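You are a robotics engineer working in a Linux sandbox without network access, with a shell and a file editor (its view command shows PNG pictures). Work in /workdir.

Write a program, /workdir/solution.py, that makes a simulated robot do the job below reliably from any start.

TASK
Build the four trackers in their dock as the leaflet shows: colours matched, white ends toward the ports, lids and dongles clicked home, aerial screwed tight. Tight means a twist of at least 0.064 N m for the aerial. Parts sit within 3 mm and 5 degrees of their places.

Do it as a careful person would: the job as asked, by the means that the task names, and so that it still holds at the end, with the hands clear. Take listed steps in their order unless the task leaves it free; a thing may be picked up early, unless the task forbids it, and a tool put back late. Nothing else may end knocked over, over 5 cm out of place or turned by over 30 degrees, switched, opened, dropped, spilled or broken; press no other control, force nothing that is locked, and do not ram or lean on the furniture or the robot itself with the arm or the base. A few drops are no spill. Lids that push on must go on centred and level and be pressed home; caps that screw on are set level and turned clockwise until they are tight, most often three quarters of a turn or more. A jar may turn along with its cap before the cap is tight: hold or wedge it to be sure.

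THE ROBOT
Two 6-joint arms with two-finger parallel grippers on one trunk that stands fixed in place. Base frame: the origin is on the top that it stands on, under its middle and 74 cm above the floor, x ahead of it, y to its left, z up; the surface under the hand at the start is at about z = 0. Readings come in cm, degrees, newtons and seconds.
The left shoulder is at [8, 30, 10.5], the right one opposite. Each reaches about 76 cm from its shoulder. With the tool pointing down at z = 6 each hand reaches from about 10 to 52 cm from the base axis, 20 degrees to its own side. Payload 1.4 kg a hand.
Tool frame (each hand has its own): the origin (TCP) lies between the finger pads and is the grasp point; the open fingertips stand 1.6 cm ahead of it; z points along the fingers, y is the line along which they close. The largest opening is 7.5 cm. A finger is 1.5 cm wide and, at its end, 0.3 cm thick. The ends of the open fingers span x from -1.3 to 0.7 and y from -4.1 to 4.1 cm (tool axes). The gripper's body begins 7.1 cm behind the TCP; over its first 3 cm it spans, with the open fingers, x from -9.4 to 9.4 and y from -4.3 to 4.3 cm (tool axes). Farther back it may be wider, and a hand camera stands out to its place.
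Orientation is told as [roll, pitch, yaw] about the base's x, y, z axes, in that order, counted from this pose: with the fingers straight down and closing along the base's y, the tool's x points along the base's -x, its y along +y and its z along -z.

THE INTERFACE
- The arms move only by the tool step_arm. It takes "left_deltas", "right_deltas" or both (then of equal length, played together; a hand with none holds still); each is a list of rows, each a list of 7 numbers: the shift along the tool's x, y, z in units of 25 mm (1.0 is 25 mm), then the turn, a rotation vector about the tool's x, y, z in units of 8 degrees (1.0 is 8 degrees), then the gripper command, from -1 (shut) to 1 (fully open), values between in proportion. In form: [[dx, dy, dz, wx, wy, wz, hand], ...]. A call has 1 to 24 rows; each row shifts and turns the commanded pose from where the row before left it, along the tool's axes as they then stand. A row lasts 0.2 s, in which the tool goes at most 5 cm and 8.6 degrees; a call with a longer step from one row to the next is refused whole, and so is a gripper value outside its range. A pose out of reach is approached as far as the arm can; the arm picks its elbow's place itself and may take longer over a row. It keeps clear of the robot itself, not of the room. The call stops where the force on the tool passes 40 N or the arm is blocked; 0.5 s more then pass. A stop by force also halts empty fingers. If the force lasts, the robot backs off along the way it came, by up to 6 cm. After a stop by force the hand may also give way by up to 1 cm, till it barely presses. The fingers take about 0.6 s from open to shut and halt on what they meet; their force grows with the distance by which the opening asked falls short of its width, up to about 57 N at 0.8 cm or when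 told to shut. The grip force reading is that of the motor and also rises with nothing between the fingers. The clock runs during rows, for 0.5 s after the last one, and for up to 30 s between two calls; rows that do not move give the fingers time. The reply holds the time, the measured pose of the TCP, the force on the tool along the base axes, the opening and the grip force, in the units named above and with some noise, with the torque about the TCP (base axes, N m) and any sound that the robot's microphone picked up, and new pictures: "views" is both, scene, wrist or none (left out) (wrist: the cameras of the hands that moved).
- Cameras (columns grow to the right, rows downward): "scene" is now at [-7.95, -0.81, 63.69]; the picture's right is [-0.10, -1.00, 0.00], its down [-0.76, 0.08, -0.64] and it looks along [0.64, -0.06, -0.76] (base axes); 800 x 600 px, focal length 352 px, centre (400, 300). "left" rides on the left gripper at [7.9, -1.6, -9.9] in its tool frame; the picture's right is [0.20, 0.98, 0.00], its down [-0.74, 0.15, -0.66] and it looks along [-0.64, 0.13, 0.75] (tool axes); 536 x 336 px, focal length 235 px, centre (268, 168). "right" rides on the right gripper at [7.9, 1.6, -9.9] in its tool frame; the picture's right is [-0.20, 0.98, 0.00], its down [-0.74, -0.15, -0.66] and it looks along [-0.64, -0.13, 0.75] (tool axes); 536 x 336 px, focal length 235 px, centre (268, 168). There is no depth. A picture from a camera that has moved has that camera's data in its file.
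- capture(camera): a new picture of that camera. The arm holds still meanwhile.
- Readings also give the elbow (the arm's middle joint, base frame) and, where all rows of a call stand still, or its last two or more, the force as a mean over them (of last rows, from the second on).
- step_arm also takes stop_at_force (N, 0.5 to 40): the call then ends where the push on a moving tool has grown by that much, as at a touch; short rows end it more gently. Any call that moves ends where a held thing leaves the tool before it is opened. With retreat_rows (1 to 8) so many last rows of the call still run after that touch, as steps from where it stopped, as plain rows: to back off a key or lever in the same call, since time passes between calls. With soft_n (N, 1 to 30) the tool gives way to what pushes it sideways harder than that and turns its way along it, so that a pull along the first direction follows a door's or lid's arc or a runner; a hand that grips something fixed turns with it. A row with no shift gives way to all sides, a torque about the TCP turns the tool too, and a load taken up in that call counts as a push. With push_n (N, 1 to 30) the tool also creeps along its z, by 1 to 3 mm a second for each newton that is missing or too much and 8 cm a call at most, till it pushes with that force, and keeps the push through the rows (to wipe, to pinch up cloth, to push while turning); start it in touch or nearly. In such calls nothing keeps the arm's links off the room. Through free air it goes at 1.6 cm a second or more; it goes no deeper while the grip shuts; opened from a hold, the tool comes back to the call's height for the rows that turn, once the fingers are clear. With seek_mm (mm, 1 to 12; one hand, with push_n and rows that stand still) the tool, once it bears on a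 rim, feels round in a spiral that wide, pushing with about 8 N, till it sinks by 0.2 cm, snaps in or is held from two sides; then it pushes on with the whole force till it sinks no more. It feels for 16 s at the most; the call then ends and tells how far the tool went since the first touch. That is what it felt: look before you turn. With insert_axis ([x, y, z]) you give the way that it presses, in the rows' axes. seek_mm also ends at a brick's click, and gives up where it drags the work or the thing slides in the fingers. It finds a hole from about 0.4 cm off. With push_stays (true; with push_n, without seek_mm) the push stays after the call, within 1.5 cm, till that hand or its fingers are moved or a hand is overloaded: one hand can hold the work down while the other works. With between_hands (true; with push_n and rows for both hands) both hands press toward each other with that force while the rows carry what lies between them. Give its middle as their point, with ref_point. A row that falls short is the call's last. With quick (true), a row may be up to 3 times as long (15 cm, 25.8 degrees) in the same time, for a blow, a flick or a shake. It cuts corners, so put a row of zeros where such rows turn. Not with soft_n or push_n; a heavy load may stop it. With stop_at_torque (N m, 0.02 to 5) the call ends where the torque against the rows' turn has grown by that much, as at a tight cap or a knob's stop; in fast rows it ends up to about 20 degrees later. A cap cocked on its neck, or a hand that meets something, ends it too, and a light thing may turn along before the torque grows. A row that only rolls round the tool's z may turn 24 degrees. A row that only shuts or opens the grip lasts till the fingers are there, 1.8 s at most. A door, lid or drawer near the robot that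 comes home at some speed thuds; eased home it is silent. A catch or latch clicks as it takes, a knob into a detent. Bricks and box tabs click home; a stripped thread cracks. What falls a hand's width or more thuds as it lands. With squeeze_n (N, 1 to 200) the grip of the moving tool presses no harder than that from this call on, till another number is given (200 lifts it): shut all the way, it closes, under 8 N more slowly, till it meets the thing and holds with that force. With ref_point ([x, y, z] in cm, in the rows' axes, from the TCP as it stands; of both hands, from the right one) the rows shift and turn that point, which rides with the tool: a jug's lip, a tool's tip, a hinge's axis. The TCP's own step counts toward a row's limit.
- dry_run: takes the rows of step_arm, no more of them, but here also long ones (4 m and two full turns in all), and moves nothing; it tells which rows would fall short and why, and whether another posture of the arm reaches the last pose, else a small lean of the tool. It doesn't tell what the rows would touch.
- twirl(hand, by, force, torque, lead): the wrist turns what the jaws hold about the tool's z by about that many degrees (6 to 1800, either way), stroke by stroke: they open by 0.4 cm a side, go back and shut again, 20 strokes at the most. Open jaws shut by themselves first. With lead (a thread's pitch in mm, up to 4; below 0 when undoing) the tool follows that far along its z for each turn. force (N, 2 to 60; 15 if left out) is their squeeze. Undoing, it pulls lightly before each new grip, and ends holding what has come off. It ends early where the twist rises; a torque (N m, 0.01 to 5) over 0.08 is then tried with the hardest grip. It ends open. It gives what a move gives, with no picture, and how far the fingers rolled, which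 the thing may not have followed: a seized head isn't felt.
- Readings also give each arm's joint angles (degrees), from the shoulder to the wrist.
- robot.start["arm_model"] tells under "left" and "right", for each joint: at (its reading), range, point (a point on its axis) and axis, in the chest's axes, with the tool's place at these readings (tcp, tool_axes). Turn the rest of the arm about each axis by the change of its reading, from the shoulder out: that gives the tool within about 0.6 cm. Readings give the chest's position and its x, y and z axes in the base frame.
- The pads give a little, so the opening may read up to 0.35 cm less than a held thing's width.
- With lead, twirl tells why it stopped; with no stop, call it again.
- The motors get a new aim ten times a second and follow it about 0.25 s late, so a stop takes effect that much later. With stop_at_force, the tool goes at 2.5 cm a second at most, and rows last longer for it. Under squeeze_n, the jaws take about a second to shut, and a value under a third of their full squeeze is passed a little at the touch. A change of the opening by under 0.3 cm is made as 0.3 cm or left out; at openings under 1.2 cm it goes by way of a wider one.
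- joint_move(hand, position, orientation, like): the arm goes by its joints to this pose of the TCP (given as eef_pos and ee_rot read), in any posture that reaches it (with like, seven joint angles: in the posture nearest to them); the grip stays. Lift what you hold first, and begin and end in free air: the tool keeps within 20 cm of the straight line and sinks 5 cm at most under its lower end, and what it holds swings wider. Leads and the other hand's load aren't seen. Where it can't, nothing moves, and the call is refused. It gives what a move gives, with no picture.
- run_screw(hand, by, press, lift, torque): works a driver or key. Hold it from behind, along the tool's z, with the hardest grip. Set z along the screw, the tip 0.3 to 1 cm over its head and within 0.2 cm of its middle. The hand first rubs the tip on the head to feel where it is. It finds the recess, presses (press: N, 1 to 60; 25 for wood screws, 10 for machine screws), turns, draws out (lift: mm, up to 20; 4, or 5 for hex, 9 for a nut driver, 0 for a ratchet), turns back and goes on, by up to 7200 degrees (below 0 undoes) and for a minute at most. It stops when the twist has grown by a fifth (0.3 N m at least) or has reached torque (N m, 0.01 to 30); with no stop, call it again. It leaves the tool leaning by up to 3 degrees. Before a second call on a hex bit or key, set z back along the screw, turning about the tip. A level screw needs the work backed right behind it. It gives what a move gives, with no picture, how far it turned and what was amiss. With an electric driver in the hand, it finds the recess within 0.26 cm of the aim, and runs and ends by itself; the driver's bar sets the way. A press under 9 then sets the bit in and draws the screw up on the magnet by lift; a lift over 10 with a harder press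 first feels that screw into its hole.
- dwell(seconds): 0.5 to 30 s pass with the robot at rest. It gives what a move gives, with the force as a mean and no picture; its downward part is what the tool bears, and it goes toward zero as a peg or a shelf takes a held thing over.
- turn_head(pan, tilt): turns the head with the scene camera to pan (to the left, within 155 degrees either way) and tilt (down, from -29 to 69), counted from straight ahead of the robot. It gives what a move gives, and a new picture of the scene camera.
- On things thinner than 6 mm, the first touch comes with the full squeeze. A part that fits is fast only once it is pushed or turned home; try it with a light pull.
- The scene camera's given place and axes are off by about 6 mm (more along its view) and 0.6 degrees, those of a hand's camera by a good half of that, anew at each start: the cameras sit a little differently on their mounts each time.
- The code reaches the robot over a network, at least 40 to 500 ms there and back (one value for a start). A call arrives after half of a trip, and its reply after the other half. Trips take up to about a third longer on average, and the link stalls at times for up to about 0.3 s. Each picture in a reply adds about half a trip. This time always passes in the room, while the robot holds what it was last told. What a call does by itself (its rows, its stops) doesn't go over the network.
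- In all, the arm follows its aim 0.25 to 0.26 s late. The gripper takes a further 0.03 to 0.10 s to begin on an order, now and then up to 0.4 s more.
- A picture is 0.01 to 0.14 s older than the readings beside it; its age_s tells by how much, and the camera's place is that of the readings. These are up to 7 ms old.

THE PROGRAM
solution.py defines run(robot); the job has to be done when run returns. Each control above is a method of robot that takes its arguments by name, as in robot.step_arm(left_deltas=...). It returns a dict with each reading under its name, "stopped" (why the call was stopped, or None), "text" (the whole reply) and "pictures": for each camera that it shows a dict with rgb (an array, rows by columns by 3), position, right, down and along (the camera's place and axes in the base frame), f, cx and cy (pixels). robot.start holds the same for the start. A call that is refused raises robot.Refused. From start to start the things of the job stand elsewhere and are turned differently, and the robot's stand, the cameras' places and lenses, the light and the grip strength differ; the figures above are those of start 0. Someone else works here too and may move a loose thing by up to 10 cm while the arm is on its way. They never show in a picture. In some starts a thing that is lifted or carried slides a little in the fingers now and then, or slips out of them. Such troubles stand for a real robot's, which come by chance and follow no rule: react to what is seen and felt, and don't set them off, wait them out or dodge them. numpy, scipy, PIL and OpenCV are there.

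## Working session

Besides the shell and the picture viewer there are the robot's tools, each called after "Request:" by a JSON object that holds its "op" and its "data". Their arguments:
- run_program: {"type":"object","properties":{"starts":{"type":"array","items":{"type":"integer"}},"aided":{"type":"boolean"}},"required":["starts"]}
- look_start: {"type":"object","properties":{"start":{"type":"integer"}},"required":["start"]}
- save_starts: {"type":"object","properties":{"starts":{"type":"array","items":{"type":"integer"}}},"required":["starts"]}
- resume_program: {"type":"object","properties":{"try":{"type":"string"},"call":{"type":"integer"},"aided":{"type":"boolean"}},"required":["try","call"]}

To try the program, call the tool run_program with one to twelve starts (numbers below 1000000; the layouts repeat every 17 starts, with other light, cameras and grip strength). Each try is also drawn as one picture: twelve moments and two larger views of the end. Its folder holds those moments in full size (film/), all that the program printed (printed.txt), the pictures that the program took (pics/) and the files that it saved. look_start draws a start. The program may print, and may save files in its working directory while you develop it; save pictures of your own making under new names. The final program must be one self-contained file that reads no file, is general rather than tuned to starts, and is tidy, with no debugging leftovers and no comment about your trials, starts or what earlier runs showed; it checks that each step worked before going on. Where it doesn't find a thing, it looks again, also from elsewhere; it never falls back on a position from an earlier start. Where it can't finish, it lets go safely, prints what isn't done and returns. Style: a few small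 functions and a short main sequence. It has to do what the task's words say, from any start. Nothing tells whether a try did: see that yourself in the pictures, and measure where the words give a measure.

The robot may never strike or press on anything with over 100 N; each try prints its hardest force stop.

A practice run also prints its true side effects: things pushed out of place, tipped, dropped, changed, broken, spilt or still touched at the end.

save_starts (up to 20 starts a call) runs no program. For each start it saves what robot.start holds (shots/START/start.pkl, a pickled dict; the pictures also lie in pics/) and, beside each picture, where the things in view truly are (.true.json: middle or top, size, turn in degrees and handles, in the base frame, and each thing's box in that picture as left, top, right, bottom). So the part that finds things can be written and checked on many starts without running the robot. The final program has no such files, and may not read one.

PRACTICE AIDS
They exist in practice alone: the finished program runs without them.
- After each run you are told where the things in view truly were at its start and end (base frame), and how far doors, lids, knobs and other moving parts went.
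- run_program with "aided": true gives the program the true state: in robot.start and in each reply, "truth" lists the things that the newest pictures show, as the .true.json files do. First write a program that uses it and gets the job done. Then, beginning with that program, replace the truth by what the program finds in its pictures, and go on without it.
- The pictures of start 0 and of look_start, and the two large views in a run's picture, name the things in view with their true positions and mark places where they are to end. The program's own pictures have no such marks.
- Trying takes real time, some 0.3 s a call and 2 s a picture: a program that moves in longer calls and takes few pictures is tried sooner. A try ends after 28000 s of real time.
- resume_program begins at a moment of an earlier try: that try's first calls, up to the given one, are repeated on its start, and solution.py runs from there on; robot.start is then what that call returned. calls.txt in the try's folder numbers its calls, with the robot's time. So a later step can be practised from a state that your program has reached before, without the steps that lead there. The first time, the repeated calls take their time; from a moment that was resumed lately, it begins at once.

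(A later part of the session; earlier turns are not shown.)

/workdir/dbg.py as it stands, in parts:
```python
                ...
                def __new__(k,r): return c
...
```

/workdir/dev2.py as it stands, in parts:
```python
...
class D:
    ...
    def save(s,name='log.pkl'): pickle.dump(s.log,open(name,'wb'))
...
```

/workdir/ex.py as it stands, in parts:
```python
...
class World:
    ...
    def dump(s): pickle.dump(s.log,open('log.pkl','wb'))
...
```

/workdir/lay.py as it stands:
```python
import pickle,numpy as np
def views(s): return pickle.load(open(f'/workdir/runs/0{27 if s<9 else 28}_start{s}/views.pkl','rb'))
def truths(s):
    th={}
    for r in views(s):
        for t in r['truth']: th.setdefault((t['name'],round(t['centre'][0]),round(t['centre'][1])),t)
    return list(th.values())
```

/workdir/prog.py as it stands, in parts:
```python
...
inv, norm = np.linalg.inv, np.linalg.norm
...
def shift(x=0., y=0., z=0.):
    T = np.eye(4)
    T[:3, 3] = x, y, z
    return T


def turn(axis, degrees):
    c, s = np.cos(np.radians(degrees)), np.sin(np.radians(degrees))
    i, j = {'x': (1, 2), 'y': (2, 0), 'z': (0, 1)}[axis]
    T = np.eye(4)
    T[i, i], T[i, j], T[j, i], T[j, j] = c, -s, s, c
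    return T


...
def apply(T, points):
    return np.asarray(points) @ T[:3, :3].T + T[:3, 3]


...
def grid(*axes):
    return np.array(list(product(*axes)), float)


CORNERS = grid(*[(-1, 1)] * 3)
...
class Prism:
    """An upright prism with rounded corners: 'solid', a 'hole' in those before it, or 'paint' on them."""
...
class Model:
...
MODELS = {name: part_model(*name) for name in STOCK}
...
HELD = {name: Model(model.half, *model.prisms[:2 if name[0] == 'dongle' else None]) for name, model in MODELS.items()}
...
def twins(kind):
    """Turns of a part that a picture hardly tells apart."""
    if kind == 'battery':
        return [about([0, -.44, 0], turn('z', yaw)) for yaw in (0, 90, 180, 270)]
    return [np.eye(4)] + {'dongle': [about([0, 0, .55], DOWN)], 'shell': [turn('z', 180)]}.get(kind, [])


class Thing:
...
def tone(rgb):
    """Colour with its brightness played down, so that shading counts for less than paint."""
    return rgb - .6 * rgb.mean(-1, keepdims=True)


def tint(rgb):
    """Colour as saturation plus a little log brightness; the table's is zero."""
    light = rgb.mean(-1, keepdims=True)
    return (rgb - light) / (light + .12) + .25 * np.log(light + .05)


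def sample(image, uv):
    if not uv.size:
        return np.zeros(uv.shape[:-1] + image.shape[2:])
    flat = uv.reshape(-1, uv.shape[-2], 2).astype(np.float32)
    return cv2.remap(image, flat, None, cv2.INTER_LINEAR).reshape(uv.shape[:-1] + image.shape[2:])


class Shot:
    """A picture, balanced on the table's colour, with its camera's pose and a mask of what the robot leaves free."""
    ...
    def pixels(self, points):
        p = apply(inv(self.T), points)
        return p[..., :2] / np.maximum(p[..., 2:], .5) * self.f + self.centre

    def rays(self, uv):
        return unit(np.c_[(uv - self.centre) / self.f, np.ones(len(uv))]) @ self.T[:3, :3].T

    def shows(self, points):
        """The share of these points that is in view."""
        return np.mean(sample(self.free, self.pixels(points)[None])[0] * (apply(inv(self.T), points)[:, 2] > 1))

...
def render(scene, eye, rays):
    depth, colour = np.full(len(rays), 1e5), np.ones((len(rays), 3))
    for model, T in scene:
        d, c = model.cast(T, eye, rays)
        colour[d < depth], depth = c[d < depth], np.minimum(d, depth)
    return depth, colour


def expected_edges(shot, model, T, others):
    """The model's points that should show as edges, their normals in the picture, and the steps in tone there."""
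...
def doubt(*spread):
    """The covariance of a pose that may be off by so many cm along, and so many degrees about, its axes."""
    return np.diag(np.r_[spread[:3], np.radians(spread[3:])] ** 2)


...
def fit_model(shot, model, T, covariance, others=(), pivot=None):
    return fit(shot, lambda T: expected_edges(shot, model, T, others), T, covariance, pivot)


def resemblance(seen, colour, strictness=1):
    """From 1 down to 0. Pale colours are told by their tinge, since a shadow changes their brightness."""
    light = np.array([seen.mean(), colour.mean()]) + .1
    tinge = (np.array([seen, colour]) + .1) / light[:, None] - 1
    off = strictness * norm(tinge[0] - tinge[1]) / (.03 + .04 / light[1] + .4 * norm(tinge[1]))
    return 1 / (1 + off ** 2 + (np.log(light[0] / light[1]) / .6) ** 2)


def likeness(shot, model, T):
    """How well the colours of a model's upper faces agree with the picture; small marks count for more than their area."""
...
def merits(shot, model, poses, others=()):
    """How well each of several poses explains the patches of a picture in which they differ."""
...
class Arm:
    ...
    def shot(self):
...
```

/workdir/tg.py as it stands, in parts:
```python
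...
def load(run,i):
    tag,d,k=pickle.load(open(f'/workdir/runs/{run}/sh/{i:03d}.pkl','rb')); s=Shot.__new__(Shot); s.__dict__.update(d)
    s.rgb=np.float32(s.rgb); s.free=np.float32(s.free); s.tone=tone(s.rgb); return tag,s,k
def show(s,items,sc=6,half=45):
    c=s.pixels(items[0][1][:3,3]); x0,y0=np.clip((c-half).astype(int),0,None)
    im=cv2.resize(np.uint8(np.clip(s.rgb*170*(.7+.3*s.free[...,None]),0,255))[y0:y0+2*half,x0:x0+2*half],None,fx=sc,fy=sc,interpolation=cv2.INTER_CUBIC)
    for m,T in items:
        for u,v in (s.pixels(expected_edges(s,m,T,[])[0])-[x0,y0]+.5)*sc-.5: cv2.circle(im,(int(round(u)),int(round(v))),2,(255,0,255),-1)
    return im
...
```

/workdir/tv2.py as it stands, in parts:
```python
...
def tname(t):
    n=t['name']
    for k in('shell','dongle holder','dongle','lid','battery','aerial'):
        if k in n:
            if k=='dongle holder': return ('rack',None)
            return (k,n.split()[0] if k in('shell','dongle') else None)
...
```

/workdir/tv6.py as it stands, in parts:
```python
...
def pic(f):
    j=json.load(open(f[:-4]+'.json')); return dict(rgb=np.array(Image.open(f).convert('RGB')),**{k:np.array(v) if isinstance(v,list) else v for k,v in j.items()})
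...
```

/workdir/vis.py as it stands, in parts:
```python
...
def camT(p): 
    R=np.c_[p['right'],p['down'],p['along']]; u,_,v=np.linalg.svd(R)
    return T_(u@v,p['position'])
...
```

```bash
cd /workdir; export OMP_NUM_THREADS=1; cat > t33.py <<'EOF'
from tg import *
D=pickle.load(open('v/ds2.pkl','rb')); FL=twins('dongle')[1]
def level(s,T):
    p=apply(T,grid(np.linspace(-.4,.4,5),[.21*np.sign(T[2,1])],np.linspace(-2.05,-1.4,5))); q=apply(T,grid([-1.8,1.8],[-.5*np.sign(T[2,1])],np.linspace(-3,-1.4,5)))
    return np.median(sample(s.rgb,s.pixels(p)[None])[0].mean(1))/np.median(sample(s.rgb,s.pixels(q)[None])[0].mean(1))
if __name__=='__main__':
  for kind in('head','near','own'):
    I=[i for i,d in enumerate(D) if d[0]==kind]
    L=np.array([level(D[i][2],D[i][3]) for i in I]); r=np.array([(lambda c:c[0]-c[1])(merits(D[i][2],MODELS[D[i][4]],[D[i][3],D[i][3]@FL])) for i in I])
    print(kind,len(I),'plug level',np.percentile(L,[0,5,25,50,75,90,95,100]),'margin',np.sort(r)[:10],np.median(r)); print([(I[j],round(L[j],2)) for j in np.argsort(r)[:8]])
  I=np.argsort([-level(d[2],d[3]) for d in D])[:96:3]
  save([cv2.resize(show(D[i][2],[(HELD[D[i][4]],D[i][3])],3,32),(150,150)) for i in I],'v/a.png',8)
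EOF
python3 t33.py
```

```text
head 125 plug level [nan nan nan nan nan nan nan nan] margin [-1.43 -1.3  -1.23 -1.09 -1.03 -1.   -0.95 -0.95 -0.93 -0.86] 1.3587907383433773
[(50, np.float32(0.68)), (68, np.float32(0.61)), (46, np.float32(0.45)), (39, np.float32(0.47)), (9, np.float32(0.62)), (65, np.float32(0.65)), (13, np.float32(0.61)), (64, np.float32(0.68))]
near 327 plug level [nan nan nan nan nan nan nan nan] margin [-7.2  -4.71 -4.48 -4.32 -4.14 -4.02 -3.97 -3.75 -3.67 -3.22] 2.664542909512524
[(320, np.float32(0.81)), (258, np.float32(0.88)), (650, np.float32(0.91)), (417, np.float32(0.6)), (253, np.float32(0.97)), (591, np.float32(0.8)), (247, np.float32(0.91)), (426, np.float32(0.98))]
own 211 plug level [0.25 0.42 0.64 0.81 1.05 1.32 1.43 1.95] margin [-7.38 -7.33 -6.35 -6.28 -5.63 -2.16 -1.51 -1.43 -1.25 -1.17] 4.374253578699723
[(371, np.float32(0.33)), (302, np.float32(0.54)), (254, np.float32(0.87)), (250, np.float32(0.41)), (653, np.float32(0.25)), (453, np.float32(0.48)), (406, np.float32(0.76)), (566, np.float32(0.64))]/workdir/t33.py:5: RuntimeWarning: invalid value encountered in scalar divide
  return np.median(sample(s.rgb,s.pixels(p)[None])[0].mean(1))/np.median(sample(s.rgb,s.pixels(q)[None])[0].mean(1))
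/workdir/t33.py:5: RuntimeWarning: divide by zero encountered in scalar divide
  return np.median(sample(s.rgb,s.pixels(p)[None])[0].mean(1))/np.median(sample(s.rgb,s.pixels(q)[None])[0].mean(1))
```

View /workdir/v/a.png

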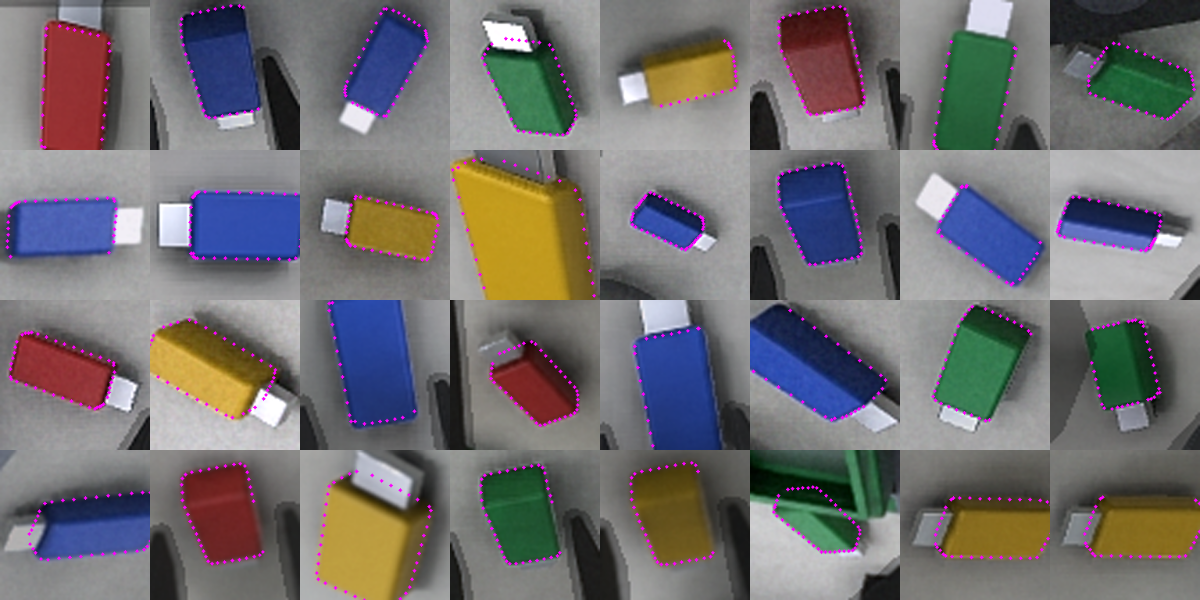

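```bash
cd /workdir; export OMP_NUM_THREADS=1; cat > t34.py <<'EOF'
from tg import *
import time
D=pickle.load(open('v/ds2.pkl','rb')); FL=twins('dongle')[1]
def look(n,c): m=MODELS[n]; return Model(m.half,*m.prisms[:2],Prism('solid',c,(0,0),(.59,.21),-2.2,-1.1))
def merits2(shot, options, others=()):
    corners = np.vstack([shot.pixels(apply(T, CORNERS * model.half)) for model,T in options])
    uv = grid(*np.linspace(corners.min(0) - 5, corners.max(0) + 5, 60).T)
    uv, area = uv[sample(shot.free, uv[None])[0] > .99], np.prod(uv[61] - uv[0])
    seen, merit = sample(shot.rgb, uv[None])[0], np.zeros(len(options))
    colours = np.stack([render([o, *others], shot.T[:3, 3], shot.rays(uv))[1] for o in options], 1)
    bare = (colours == 1).all((1, 2)) & (seen.min(1) > .75 * seen.max(1))
    table = np.median(seen[bare], 0) if bare.any() else 1
    for patch in np.unique(colours, axis=0):
        here = seen[(colours == patch).all((1, 2))]
        typical = np.median(here, 0) / table
        marks = np.log([resemblance(typical, colour, 2.2) for colour in patch])
        marks -= 8 * np.minimum(norm(tint(typical) - tint(patch), axis=1), .6) ** 2
        merit += marks * len(here) / (len(here) + 40 / area)
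    return merit
def mk(cols):
    L={n:[MODELS[n]]+[look(n,c) for c in cols] for n in MODELS if n[0]=='dongle'}
    def rec(shot,name,T,cov,others=(),margin=.3):
        model=MODELS[name]; T,agreed,_=fit_model(shot,model,T,cov,others)
        opts=[(m,T@tw) for tw in twins(name[0]) for m in L[name]]
        if agreed:
            merit=merits2(shot,opts,others); merit[len(L[name]):]-=margin
            if merit.argmax():
                model,T=opts[merit.argmax()]; T,agreed,_=fit_model(shot,model,T,doubt(.15,.15,.12,.7,.7,3),others)
        return Thing(name,T,np.sqrt(agreed)*likeness(shot,model,T))
    return rec
def test(rec,tag):
    for kind in('head','near','own'):
        R=[]; g=np.random.default_rng(0); t0=time.time()
        for i,d in enumerate(D):
            if d[0]!=kind or (kind!='head' and i%2 and FAST): continue
            row=[i]
            for tw in (np.eye(4),FL):
                t=rec(d[2],d[4],shift(*g.normal(0,.2,2))@d[3]@tw,doubt(.7,.7,.15,1,1,3))
                row+=[t.T[:3,2]@d[3][:3,2]<0,t.quality]
            R.append(row)
        R=np.array(R,float); print(tag,kind,len(R),'right->wrong %d wrong stays %d'%(R[:,1].sum(),R[:,3].sum()),'q',np.percentile(R[:,2],[5,15,50]),'low %d'%(R[:,2]<.55).sum(),R[R[:,1]>0,0].astype(int)[:14],'%.0fs'%(time.time()-t0),flush=True)
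FAST=False
if __name__=='__main__':
    if sys.argv[1]=='a': test(recognise,'old')
    else: test(mk([(1.3,1.32,1.42)]),'white')
EOF
python3 t34.py a > v/a.txt & python3 t34.py b; wait; cat v/a.txt
```

```text
white head 125 right->wrong 0 wrong stays 13 q [0.72 0.77 0.87] low 0 [] 14s
white near 327 right->wrong 31 wrong stays 41 q [0.56 0.63 0.78] low 14 [247 248 249 251 252 253 256 257 258 264 274 275 276 281] 38s
white own 211 right->wrong 19 wrong stays 34 q [0.48 0.55 0.68] low 31 [250 254 255 267 277 284 287 302 371 406 420 453 557 563] 23s
old head 125 right->wrong 0 wrong stays 13 q [0.72 0.77 0.87] low 0 [] 12s
old near 327 right->wrong 33 wrong stays 47 q [0.51 0.6  0.79] low 27 [247 248 249 251 252 253 256 257 258 264 274 275 276 281] 32s
old own 211 right->wrong 18 wrong stays 36 q [0.49 0.55 0.67] low 30 [250 254 255 277 284 287 302 371 406 420 453 557 566 567] 19s
```

```bash
cd /workdir; export OMP_NUM_THREADS=1; cat > t35.py <<'EOF'
from tg import *
D=pickle.load(open('v/ds2.pkl','rb')); I=list(map(int,sys.argv[1:])); ims=[]
for i in I:
    im=cv2.resize(show(D[i][2],[(MODELS[D[i][4]],D[i][3])],3,40),(150,150)); cv2.putText(im,'%d %s'%(i,str(D[i][1])[:3]+str(D[i][1])[9:12]),(2,12),0,.4,(255,255,0),1); ims.append(im)
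save(ims,'v/a.png',8)
EOF
python3 t35.py 247 248 249 251 252 253 256 257 258 264 274 275 276 281 250 254 255 267 277 284 287 302 371 406 420 453 557 563 566 567 320 650
```

```text
(no output)
```

View /workdir/v/a.png

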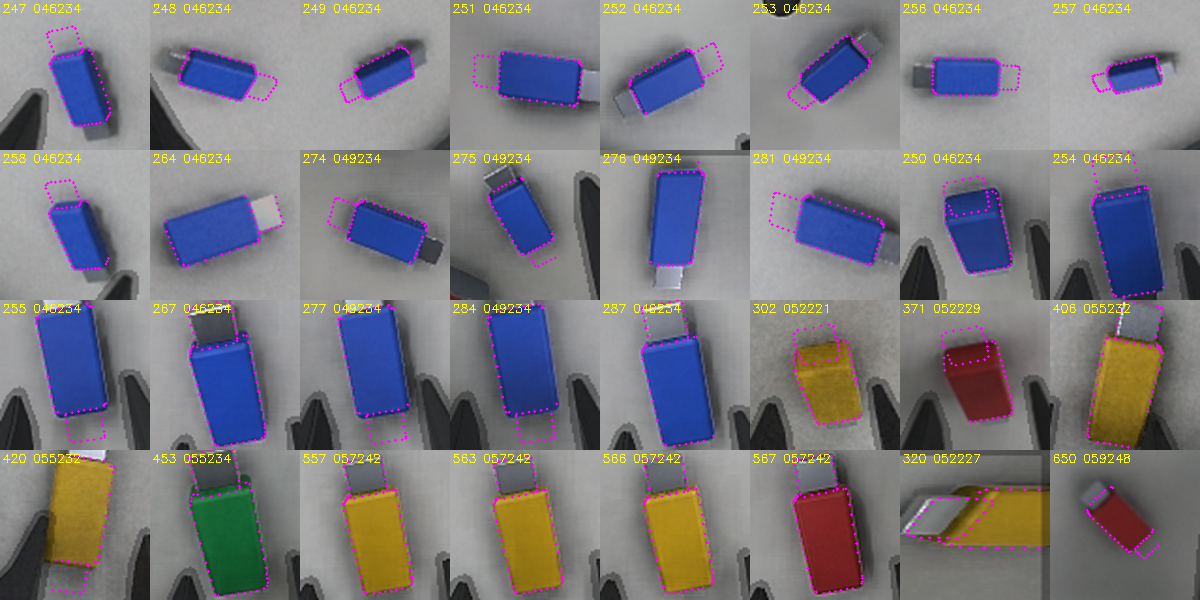

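```bash
cd /workdir; export OMP_NUM_THREADS=1; ls runs/059_start248 runs/059_start248/pics | head -20; cat runs/059_start248/pics/$(ls runs/059_start248/pics | grep right.json | sed -n 50p); head -c 600 runs/059_start248/calls.txt; sed -n 327,329p runs/059_start248/calls.txt | cut -c1-300; grep -n "def truths" -A12 lay.py
```

```text
runs/059_start248:
calls.txt
ck
film
film.png
o.txt
ov
pics
printed.txt
sh
solution.py

runs/059_start248/pics:
000_left.json
000_left.png
000_right.json
000_right.png
000_scene.json
000_scene.png
004_scene.json
{"position": [29.99, -6.78, 13.7], "right": [-0.9435, 0.3295, 0.0349], "down": [0.2481, 0.6325, 0.7338], "along": [0.2198, 0.701, -0.6785], "f": 235.1, "cx": 268.0, "cy": 168.0, "age_s": 0.043}1 3.1 s step_arm
2 6.1 s step_arm
3 7.4 s turn_head
4 9.1 s turn_head
5 11.3 s turn_head
6 14.2 s turn_head
7 17.7 s turn_head
8 32.6 s step_arm
9 38.4 s step_arm
10 40.2 s step_arm
11 44.4 s step_arm
12 46.6 s step_arm
13 51.1 s step_arm
14 56.8 s step_arm
15 61.9 s step_arm
16 65.1 s step_arm
17 70.6 s step_arm
18 73.3 s step_arm
19 77.0 s step_arm
20 82.7 s step_arm
21 85.9 s step_arm
22 89.5 s step_arm
23 91.8 s turn_head
24 93.4 s turn_head
25 95.6 s turn_head
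26 98.5 s turn_head
27 102.0 s turn_head
28 114.6 s step_arm
29 115.8 s step_arm
30 118.1 s step_arm
31 124.2 s step_arm
32 125.6 327 1000.6 s step_arm
328 1003.5 s step_arm
329 1006.1 s step_arm
3:def truths(s):
4-    th={}
5-    for r in views(s):
6-        for t in r['truth']: th.setdefault((t['name'],round(t['centre'][0]),round(t['centre'][1])),t)
7-    return list(th.values())
```

```bash
cd /workdir; export OMP_NUM_THREADS=1; cat > ds2.py <<'EOF'
"""crops of lying dongles that have not been moved"""
from tg import *
import glob,json,os
from ds import views,truths,shot_of,camT,tname
from tv6 import pic
def crop(shot,T,h=100):
    u,v=shot.pixels(T[:3,3]).astype(int); a,b=max(0,u-h),max(0,v-h)
    s=Shot.__new__(Shot); s.T,s.f,s.centre=shot.T,shot.f,shot.centre-[a,b]; s.rgb=shot.rgb[b:v+h,a:u+h].copy(); s.free=shot.free[b:v+h,a:u+h].copy(); s.tone=tone(s.rgb); return s
out=[]; half=int(sys.argv[1])
for d in sorted(glob.glob('runs/05[2579]_start*'))[half::2]:
    th=[(tname(t),shift(*t['centre'])@turn('z',t['yaw'])@turn('x',90)) for t in truths(int(d[-3:])%17) if tname(t) and tname(t)[0]=='dongle' and t['centre'][2]<.65]
    F=sorted(glob.glob(d+'/pics/*.json')); F=[f for f in F if 'scene' not in f]+[f for f in F if 'scene' in f][1:6]
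    for f in F:
        j={k:np.array(v) if isinstance(v,list) else v for k,v in json.load(open(f)).items()}; C=camT(j); head='scene' in f; shot=None
        for n,T in th:
            p=apply(inv(C),T[:3,3])
            if norm(p)<(100 if head else 28) and abs(p[0]/p[2])<1 and abs(p[1]/p[2])<.65 and p[2]>0:
                if shot is None:
                    shot=Shot(pic(f[:-5]+'.png'),lambda:C)
                    if not head:
                        _,ix=cv2.connectedComponents(np.uint8((cv2.blur(shot.rgb,(3,3)).max(2)<.36))); shot.free*=1-cv2.dilate(np.uint8(np.isin(ix,[k for k in np.unique(ix[-5,200:340]) if k])),np.ones((7,7)))
                view=[T]; best=None
                for _ in range(3):
                    T2,a,_=fit_model(shot,HELD[n],T,doubt(1.,1.,.15,1,1,3))
                    if a>.6 and likeness(shot,HELD[n],T2)>.5 and shot.shows(apply(T2,MODELS[n].points))>.8:
                        out.append(('head' if head else 'own' if norm(p)<17 else 'near',f[5:],crop(shot,T2),T2,n)); break
pickle.dump(out,open('v/ds2_%d.pkl'%half,'wb'))
from collections import Counter; print(Counter(o[0] for o in out))
EOF
(python3 ds2.py 0 & python3 ds2.py 1; wait); python3 -c "
from tg import *
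pickle.dump(sum((pickle.load(open('v/ds2_%d.pkl'%i,'rb')) for i in (0,1)),[]),open('v/ds2.pkl','wb'))"; python3 t34.py a > v/a.txt & python3 t34.py b; wait; cat v/a.txt
```

```text
Counter({'near': 257, 'head': 108, 'own': 40})
Counter({'near': 369, 'head': 108, 'own': 34})
white head 216 right->wrong 0 wrong stays 13 q [0.72 0.76 0.85] low 0 [] 24s
white near 626 right->wrong 57 wrong stays 85 q [0.52 0.62 0.77] low 54 [ 37  49  72  77  79  81  85  87  89  91  96  98 100 102] 75s
white own 74 right->wrong 6 wrong stays 11 q [0.5  0.54 0.66] low 16 [ 70 196 198 296 587 696] 9s
old head 216 right->wrong 0 wrong stays 12 q [0.72 0.76 0.86] low 0 [] 20s
old near 626 right->wrong 58 wrong stays 92 q [0.5  0.6  0.77] low 73 [ 49  72  77  79  81  85  87  89  91  94  96  98 100 102] 65s
old own 74 right->wrong 7 wrong stays 13 q [0.47 0.53 0.64] low 17 [196 198 296 470 587 696 761] 7s
```

```bash
cd /workdir; export OMP_NUM_THREADS=1; sed -i 's/\[:14\]/[:64]/' t34.py; cat > t36.py <<'EOF'
from t34 import *
rec=mk([(1.3,1.32,1.42)]); ims=[]
for i,d in enumerate(D):
    if d[0]=='head': continue
    t=rec(d[2],d[4],d[3],doubt(.7,.7,.15,1,1,3))
    if t.T[:3,2]@d[3][:3,2]<0:
        im=cv2.resize(show(d[2],[(MODELS[d[4]],d[3])],3,40),(120,120)); cv2.putText(im,'%d %s'%(i,str(d[1])[:3]+str(d[1])[9:12]),(2,12),0,.4,(255,255,0),1); ims.append(im)
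save(ims,'v/a.png',11)
EOF
python3 t36.py
```

```text
(no output)
```

View /workdir/v/a.png

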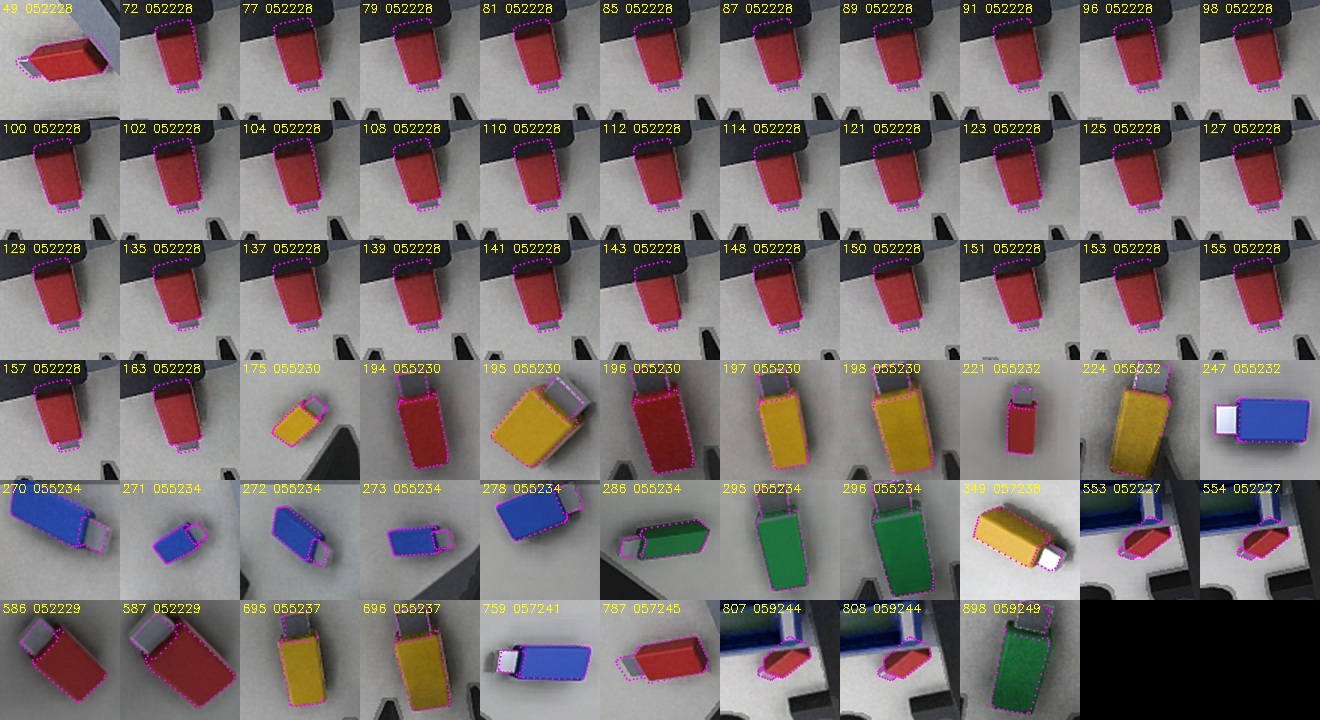

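```bash
cd /workdir; export OMP_NUM_THREADS=1; cat > t37.py <<'EOF'
from t34 import *
def sharp(shot,model,T,others=(),cap=.12,gap=1.,far=3):
    points, across, _ = expected_edges(shot, model, T, others)
    plug = apply(inv(T), points)[:, 2] < -1.45
    line = shot.pixels(points[plug])[:, None] + np.arange(-5, 5.1, .5)[:, None] * across[plug][:, None]
    p = np.log(sum(sample(shot.rgb, line + k * across[plug][:, None, ::-1] * [1, -1]) for k in (-1, 0, 1)).mean(2) + .2)
    if plug.sum()<2: return 0,0
    g=int(2*gap); f=int(2*far); i=np.arange(f,21-f)
    e=abs(p[:,i+g]-p[:,i-g]-(p[:,i+f]-p[:,i-f])*gap/far).max(1)
    return np.minimum(e/cap,1).mean(),plug.sum()
R=[]; g=np.random.default_rng(0)
for i,d in enumerate(D):
    if '052_start228' in d[1] and i%8: continue
    n=d[4]; m=MODELS[n]; W=look(n,(1.3,1.32,1.42))
    for k,tw in enumerate((np.eye(4),FL)):
        T=fit_model(d[2],m,shift(*g.normal(0,.2,2))@d[3]@tw,doubt(.7,.7,.15,1,1,3))[0]@tw
        a=merits(d[2],m,[T,T@FL]); b=merits2(d[2],[(m,T),(W,T),(m,T@FL),(W,T@FL)])
        R.append([i,('head','near','own').index(d[0]),k,a[0]-a[1],b[:2].max()-b[2:].max(),*sharp(d[2],m,T),*sharp(d[2],m,T@FL),sharp(d[2],m,T,cap=.07)[0],sharp(d[2],m,T@FL,cap=.07)[0],sharp(d[2],m,T,cap=.2)[0],sharp(d[2],m,T@FL,cap=.2)[0]])
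np.save('v/r37.npy',R)
EOF
time python3 t37.py; cat > t38.py <<'EOF'
import numpy as np
np.set_printoptions(precision=2,suppress=True,linewidth=200)
R=np.load('v/r37.npy')
for kind in range(3):
    r=R[R[:,1]==kind]; both=(r[:,6]>2)&(r[:,8]>2); print('kind',kind,len(r),'both',both.sum(),'true',np.percentile(r[r[:,6]>2,5],[2,10,50]),'false',np.percentile(r[r[:,8]>2,7],[50,90,98]))
    for nm,col in(('old',3),('white',4)):
      for a,b,mid in((5,7,.5),(9,10,.6),(11,12,.35)):
        o=[]
        for w in(0,2,4,8,16):
            m=r[:,col]+w*((r[:,a]-mid)*np.minimum(r[:,6]/6,1)-(r[:,b]-mid)*np.minimum(r[:,8]/6,1))
            o.append('%d/%d'%(((m<-.3)&(r[:,2]==0)).sum(),((m<.3)&(r[:,2]==1)).sum()))
        print('  ',nm,a,o)
EOF
python3 t38.py
```

```text
kind 0 416 both 416 true [0.76 0.89 0.98] false [0.66 0.83 0.9 ]
   old 5 ['0/13', '0/6', '0/4', '0/3', '1/1']
   old 9 ['0/13', '0/7', '0/5', '0/2', '0/2']
   old 11 ['0/13', '0/6', '0/4', '1/2', '1/1']
   white 5 ['0/13', '0/6', '0/4', '0/3', '1/1']
   white 9 ['0/13', '0/8', '0/5', '0/2', '0/2']
   white 11 ['0/13', '0/6', '0/5', '1/2', '1/1']
kind 1 1046 both 1013 true [0.4  0.6  0.91] false [0.19 0.55 0.77]
   old 5 ['26/60', '17/33', '9/17', '8/13', '3/4']
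   old 9 ['26/60', '19/33', '9/19', '8/13', '5/9']
   old 11 ['26/60', '18/33', '10/19', '3/11', '5/5']
   white 5 ['24/53', '17/33', '9/17', '8/13', '3/4']
   white 9 ['24/53', '18/31', '9/19', '8/13', '5/9']
   white 11 ['24/53', '17/33', '10/18', '3/11', '5/5']
kind 2 140 both 138 true [0.34 0.49 0.89] false [0.21 0.48 0.79]
   old 5 ['8/14', '6/9', '2/3', '1/0', '0/0']
   old 9 ['8/14', '6/9', '4/3', '1/0', '0/0']
   old 11 ['8/14', '6/9', '2/1', '1/0', '0/0']
   white 5 ['7/12', '6/9', '2/3', '1/0', '0/0']
   white 9 ['7/12', '6/10', '4/3', '1/0', '0/0']
   white 11 ['7/12', '6/9', '2/1', '1/0', '0/0']
real	1m32.996s
user	1m32.510s
sys	0m2.288s
```

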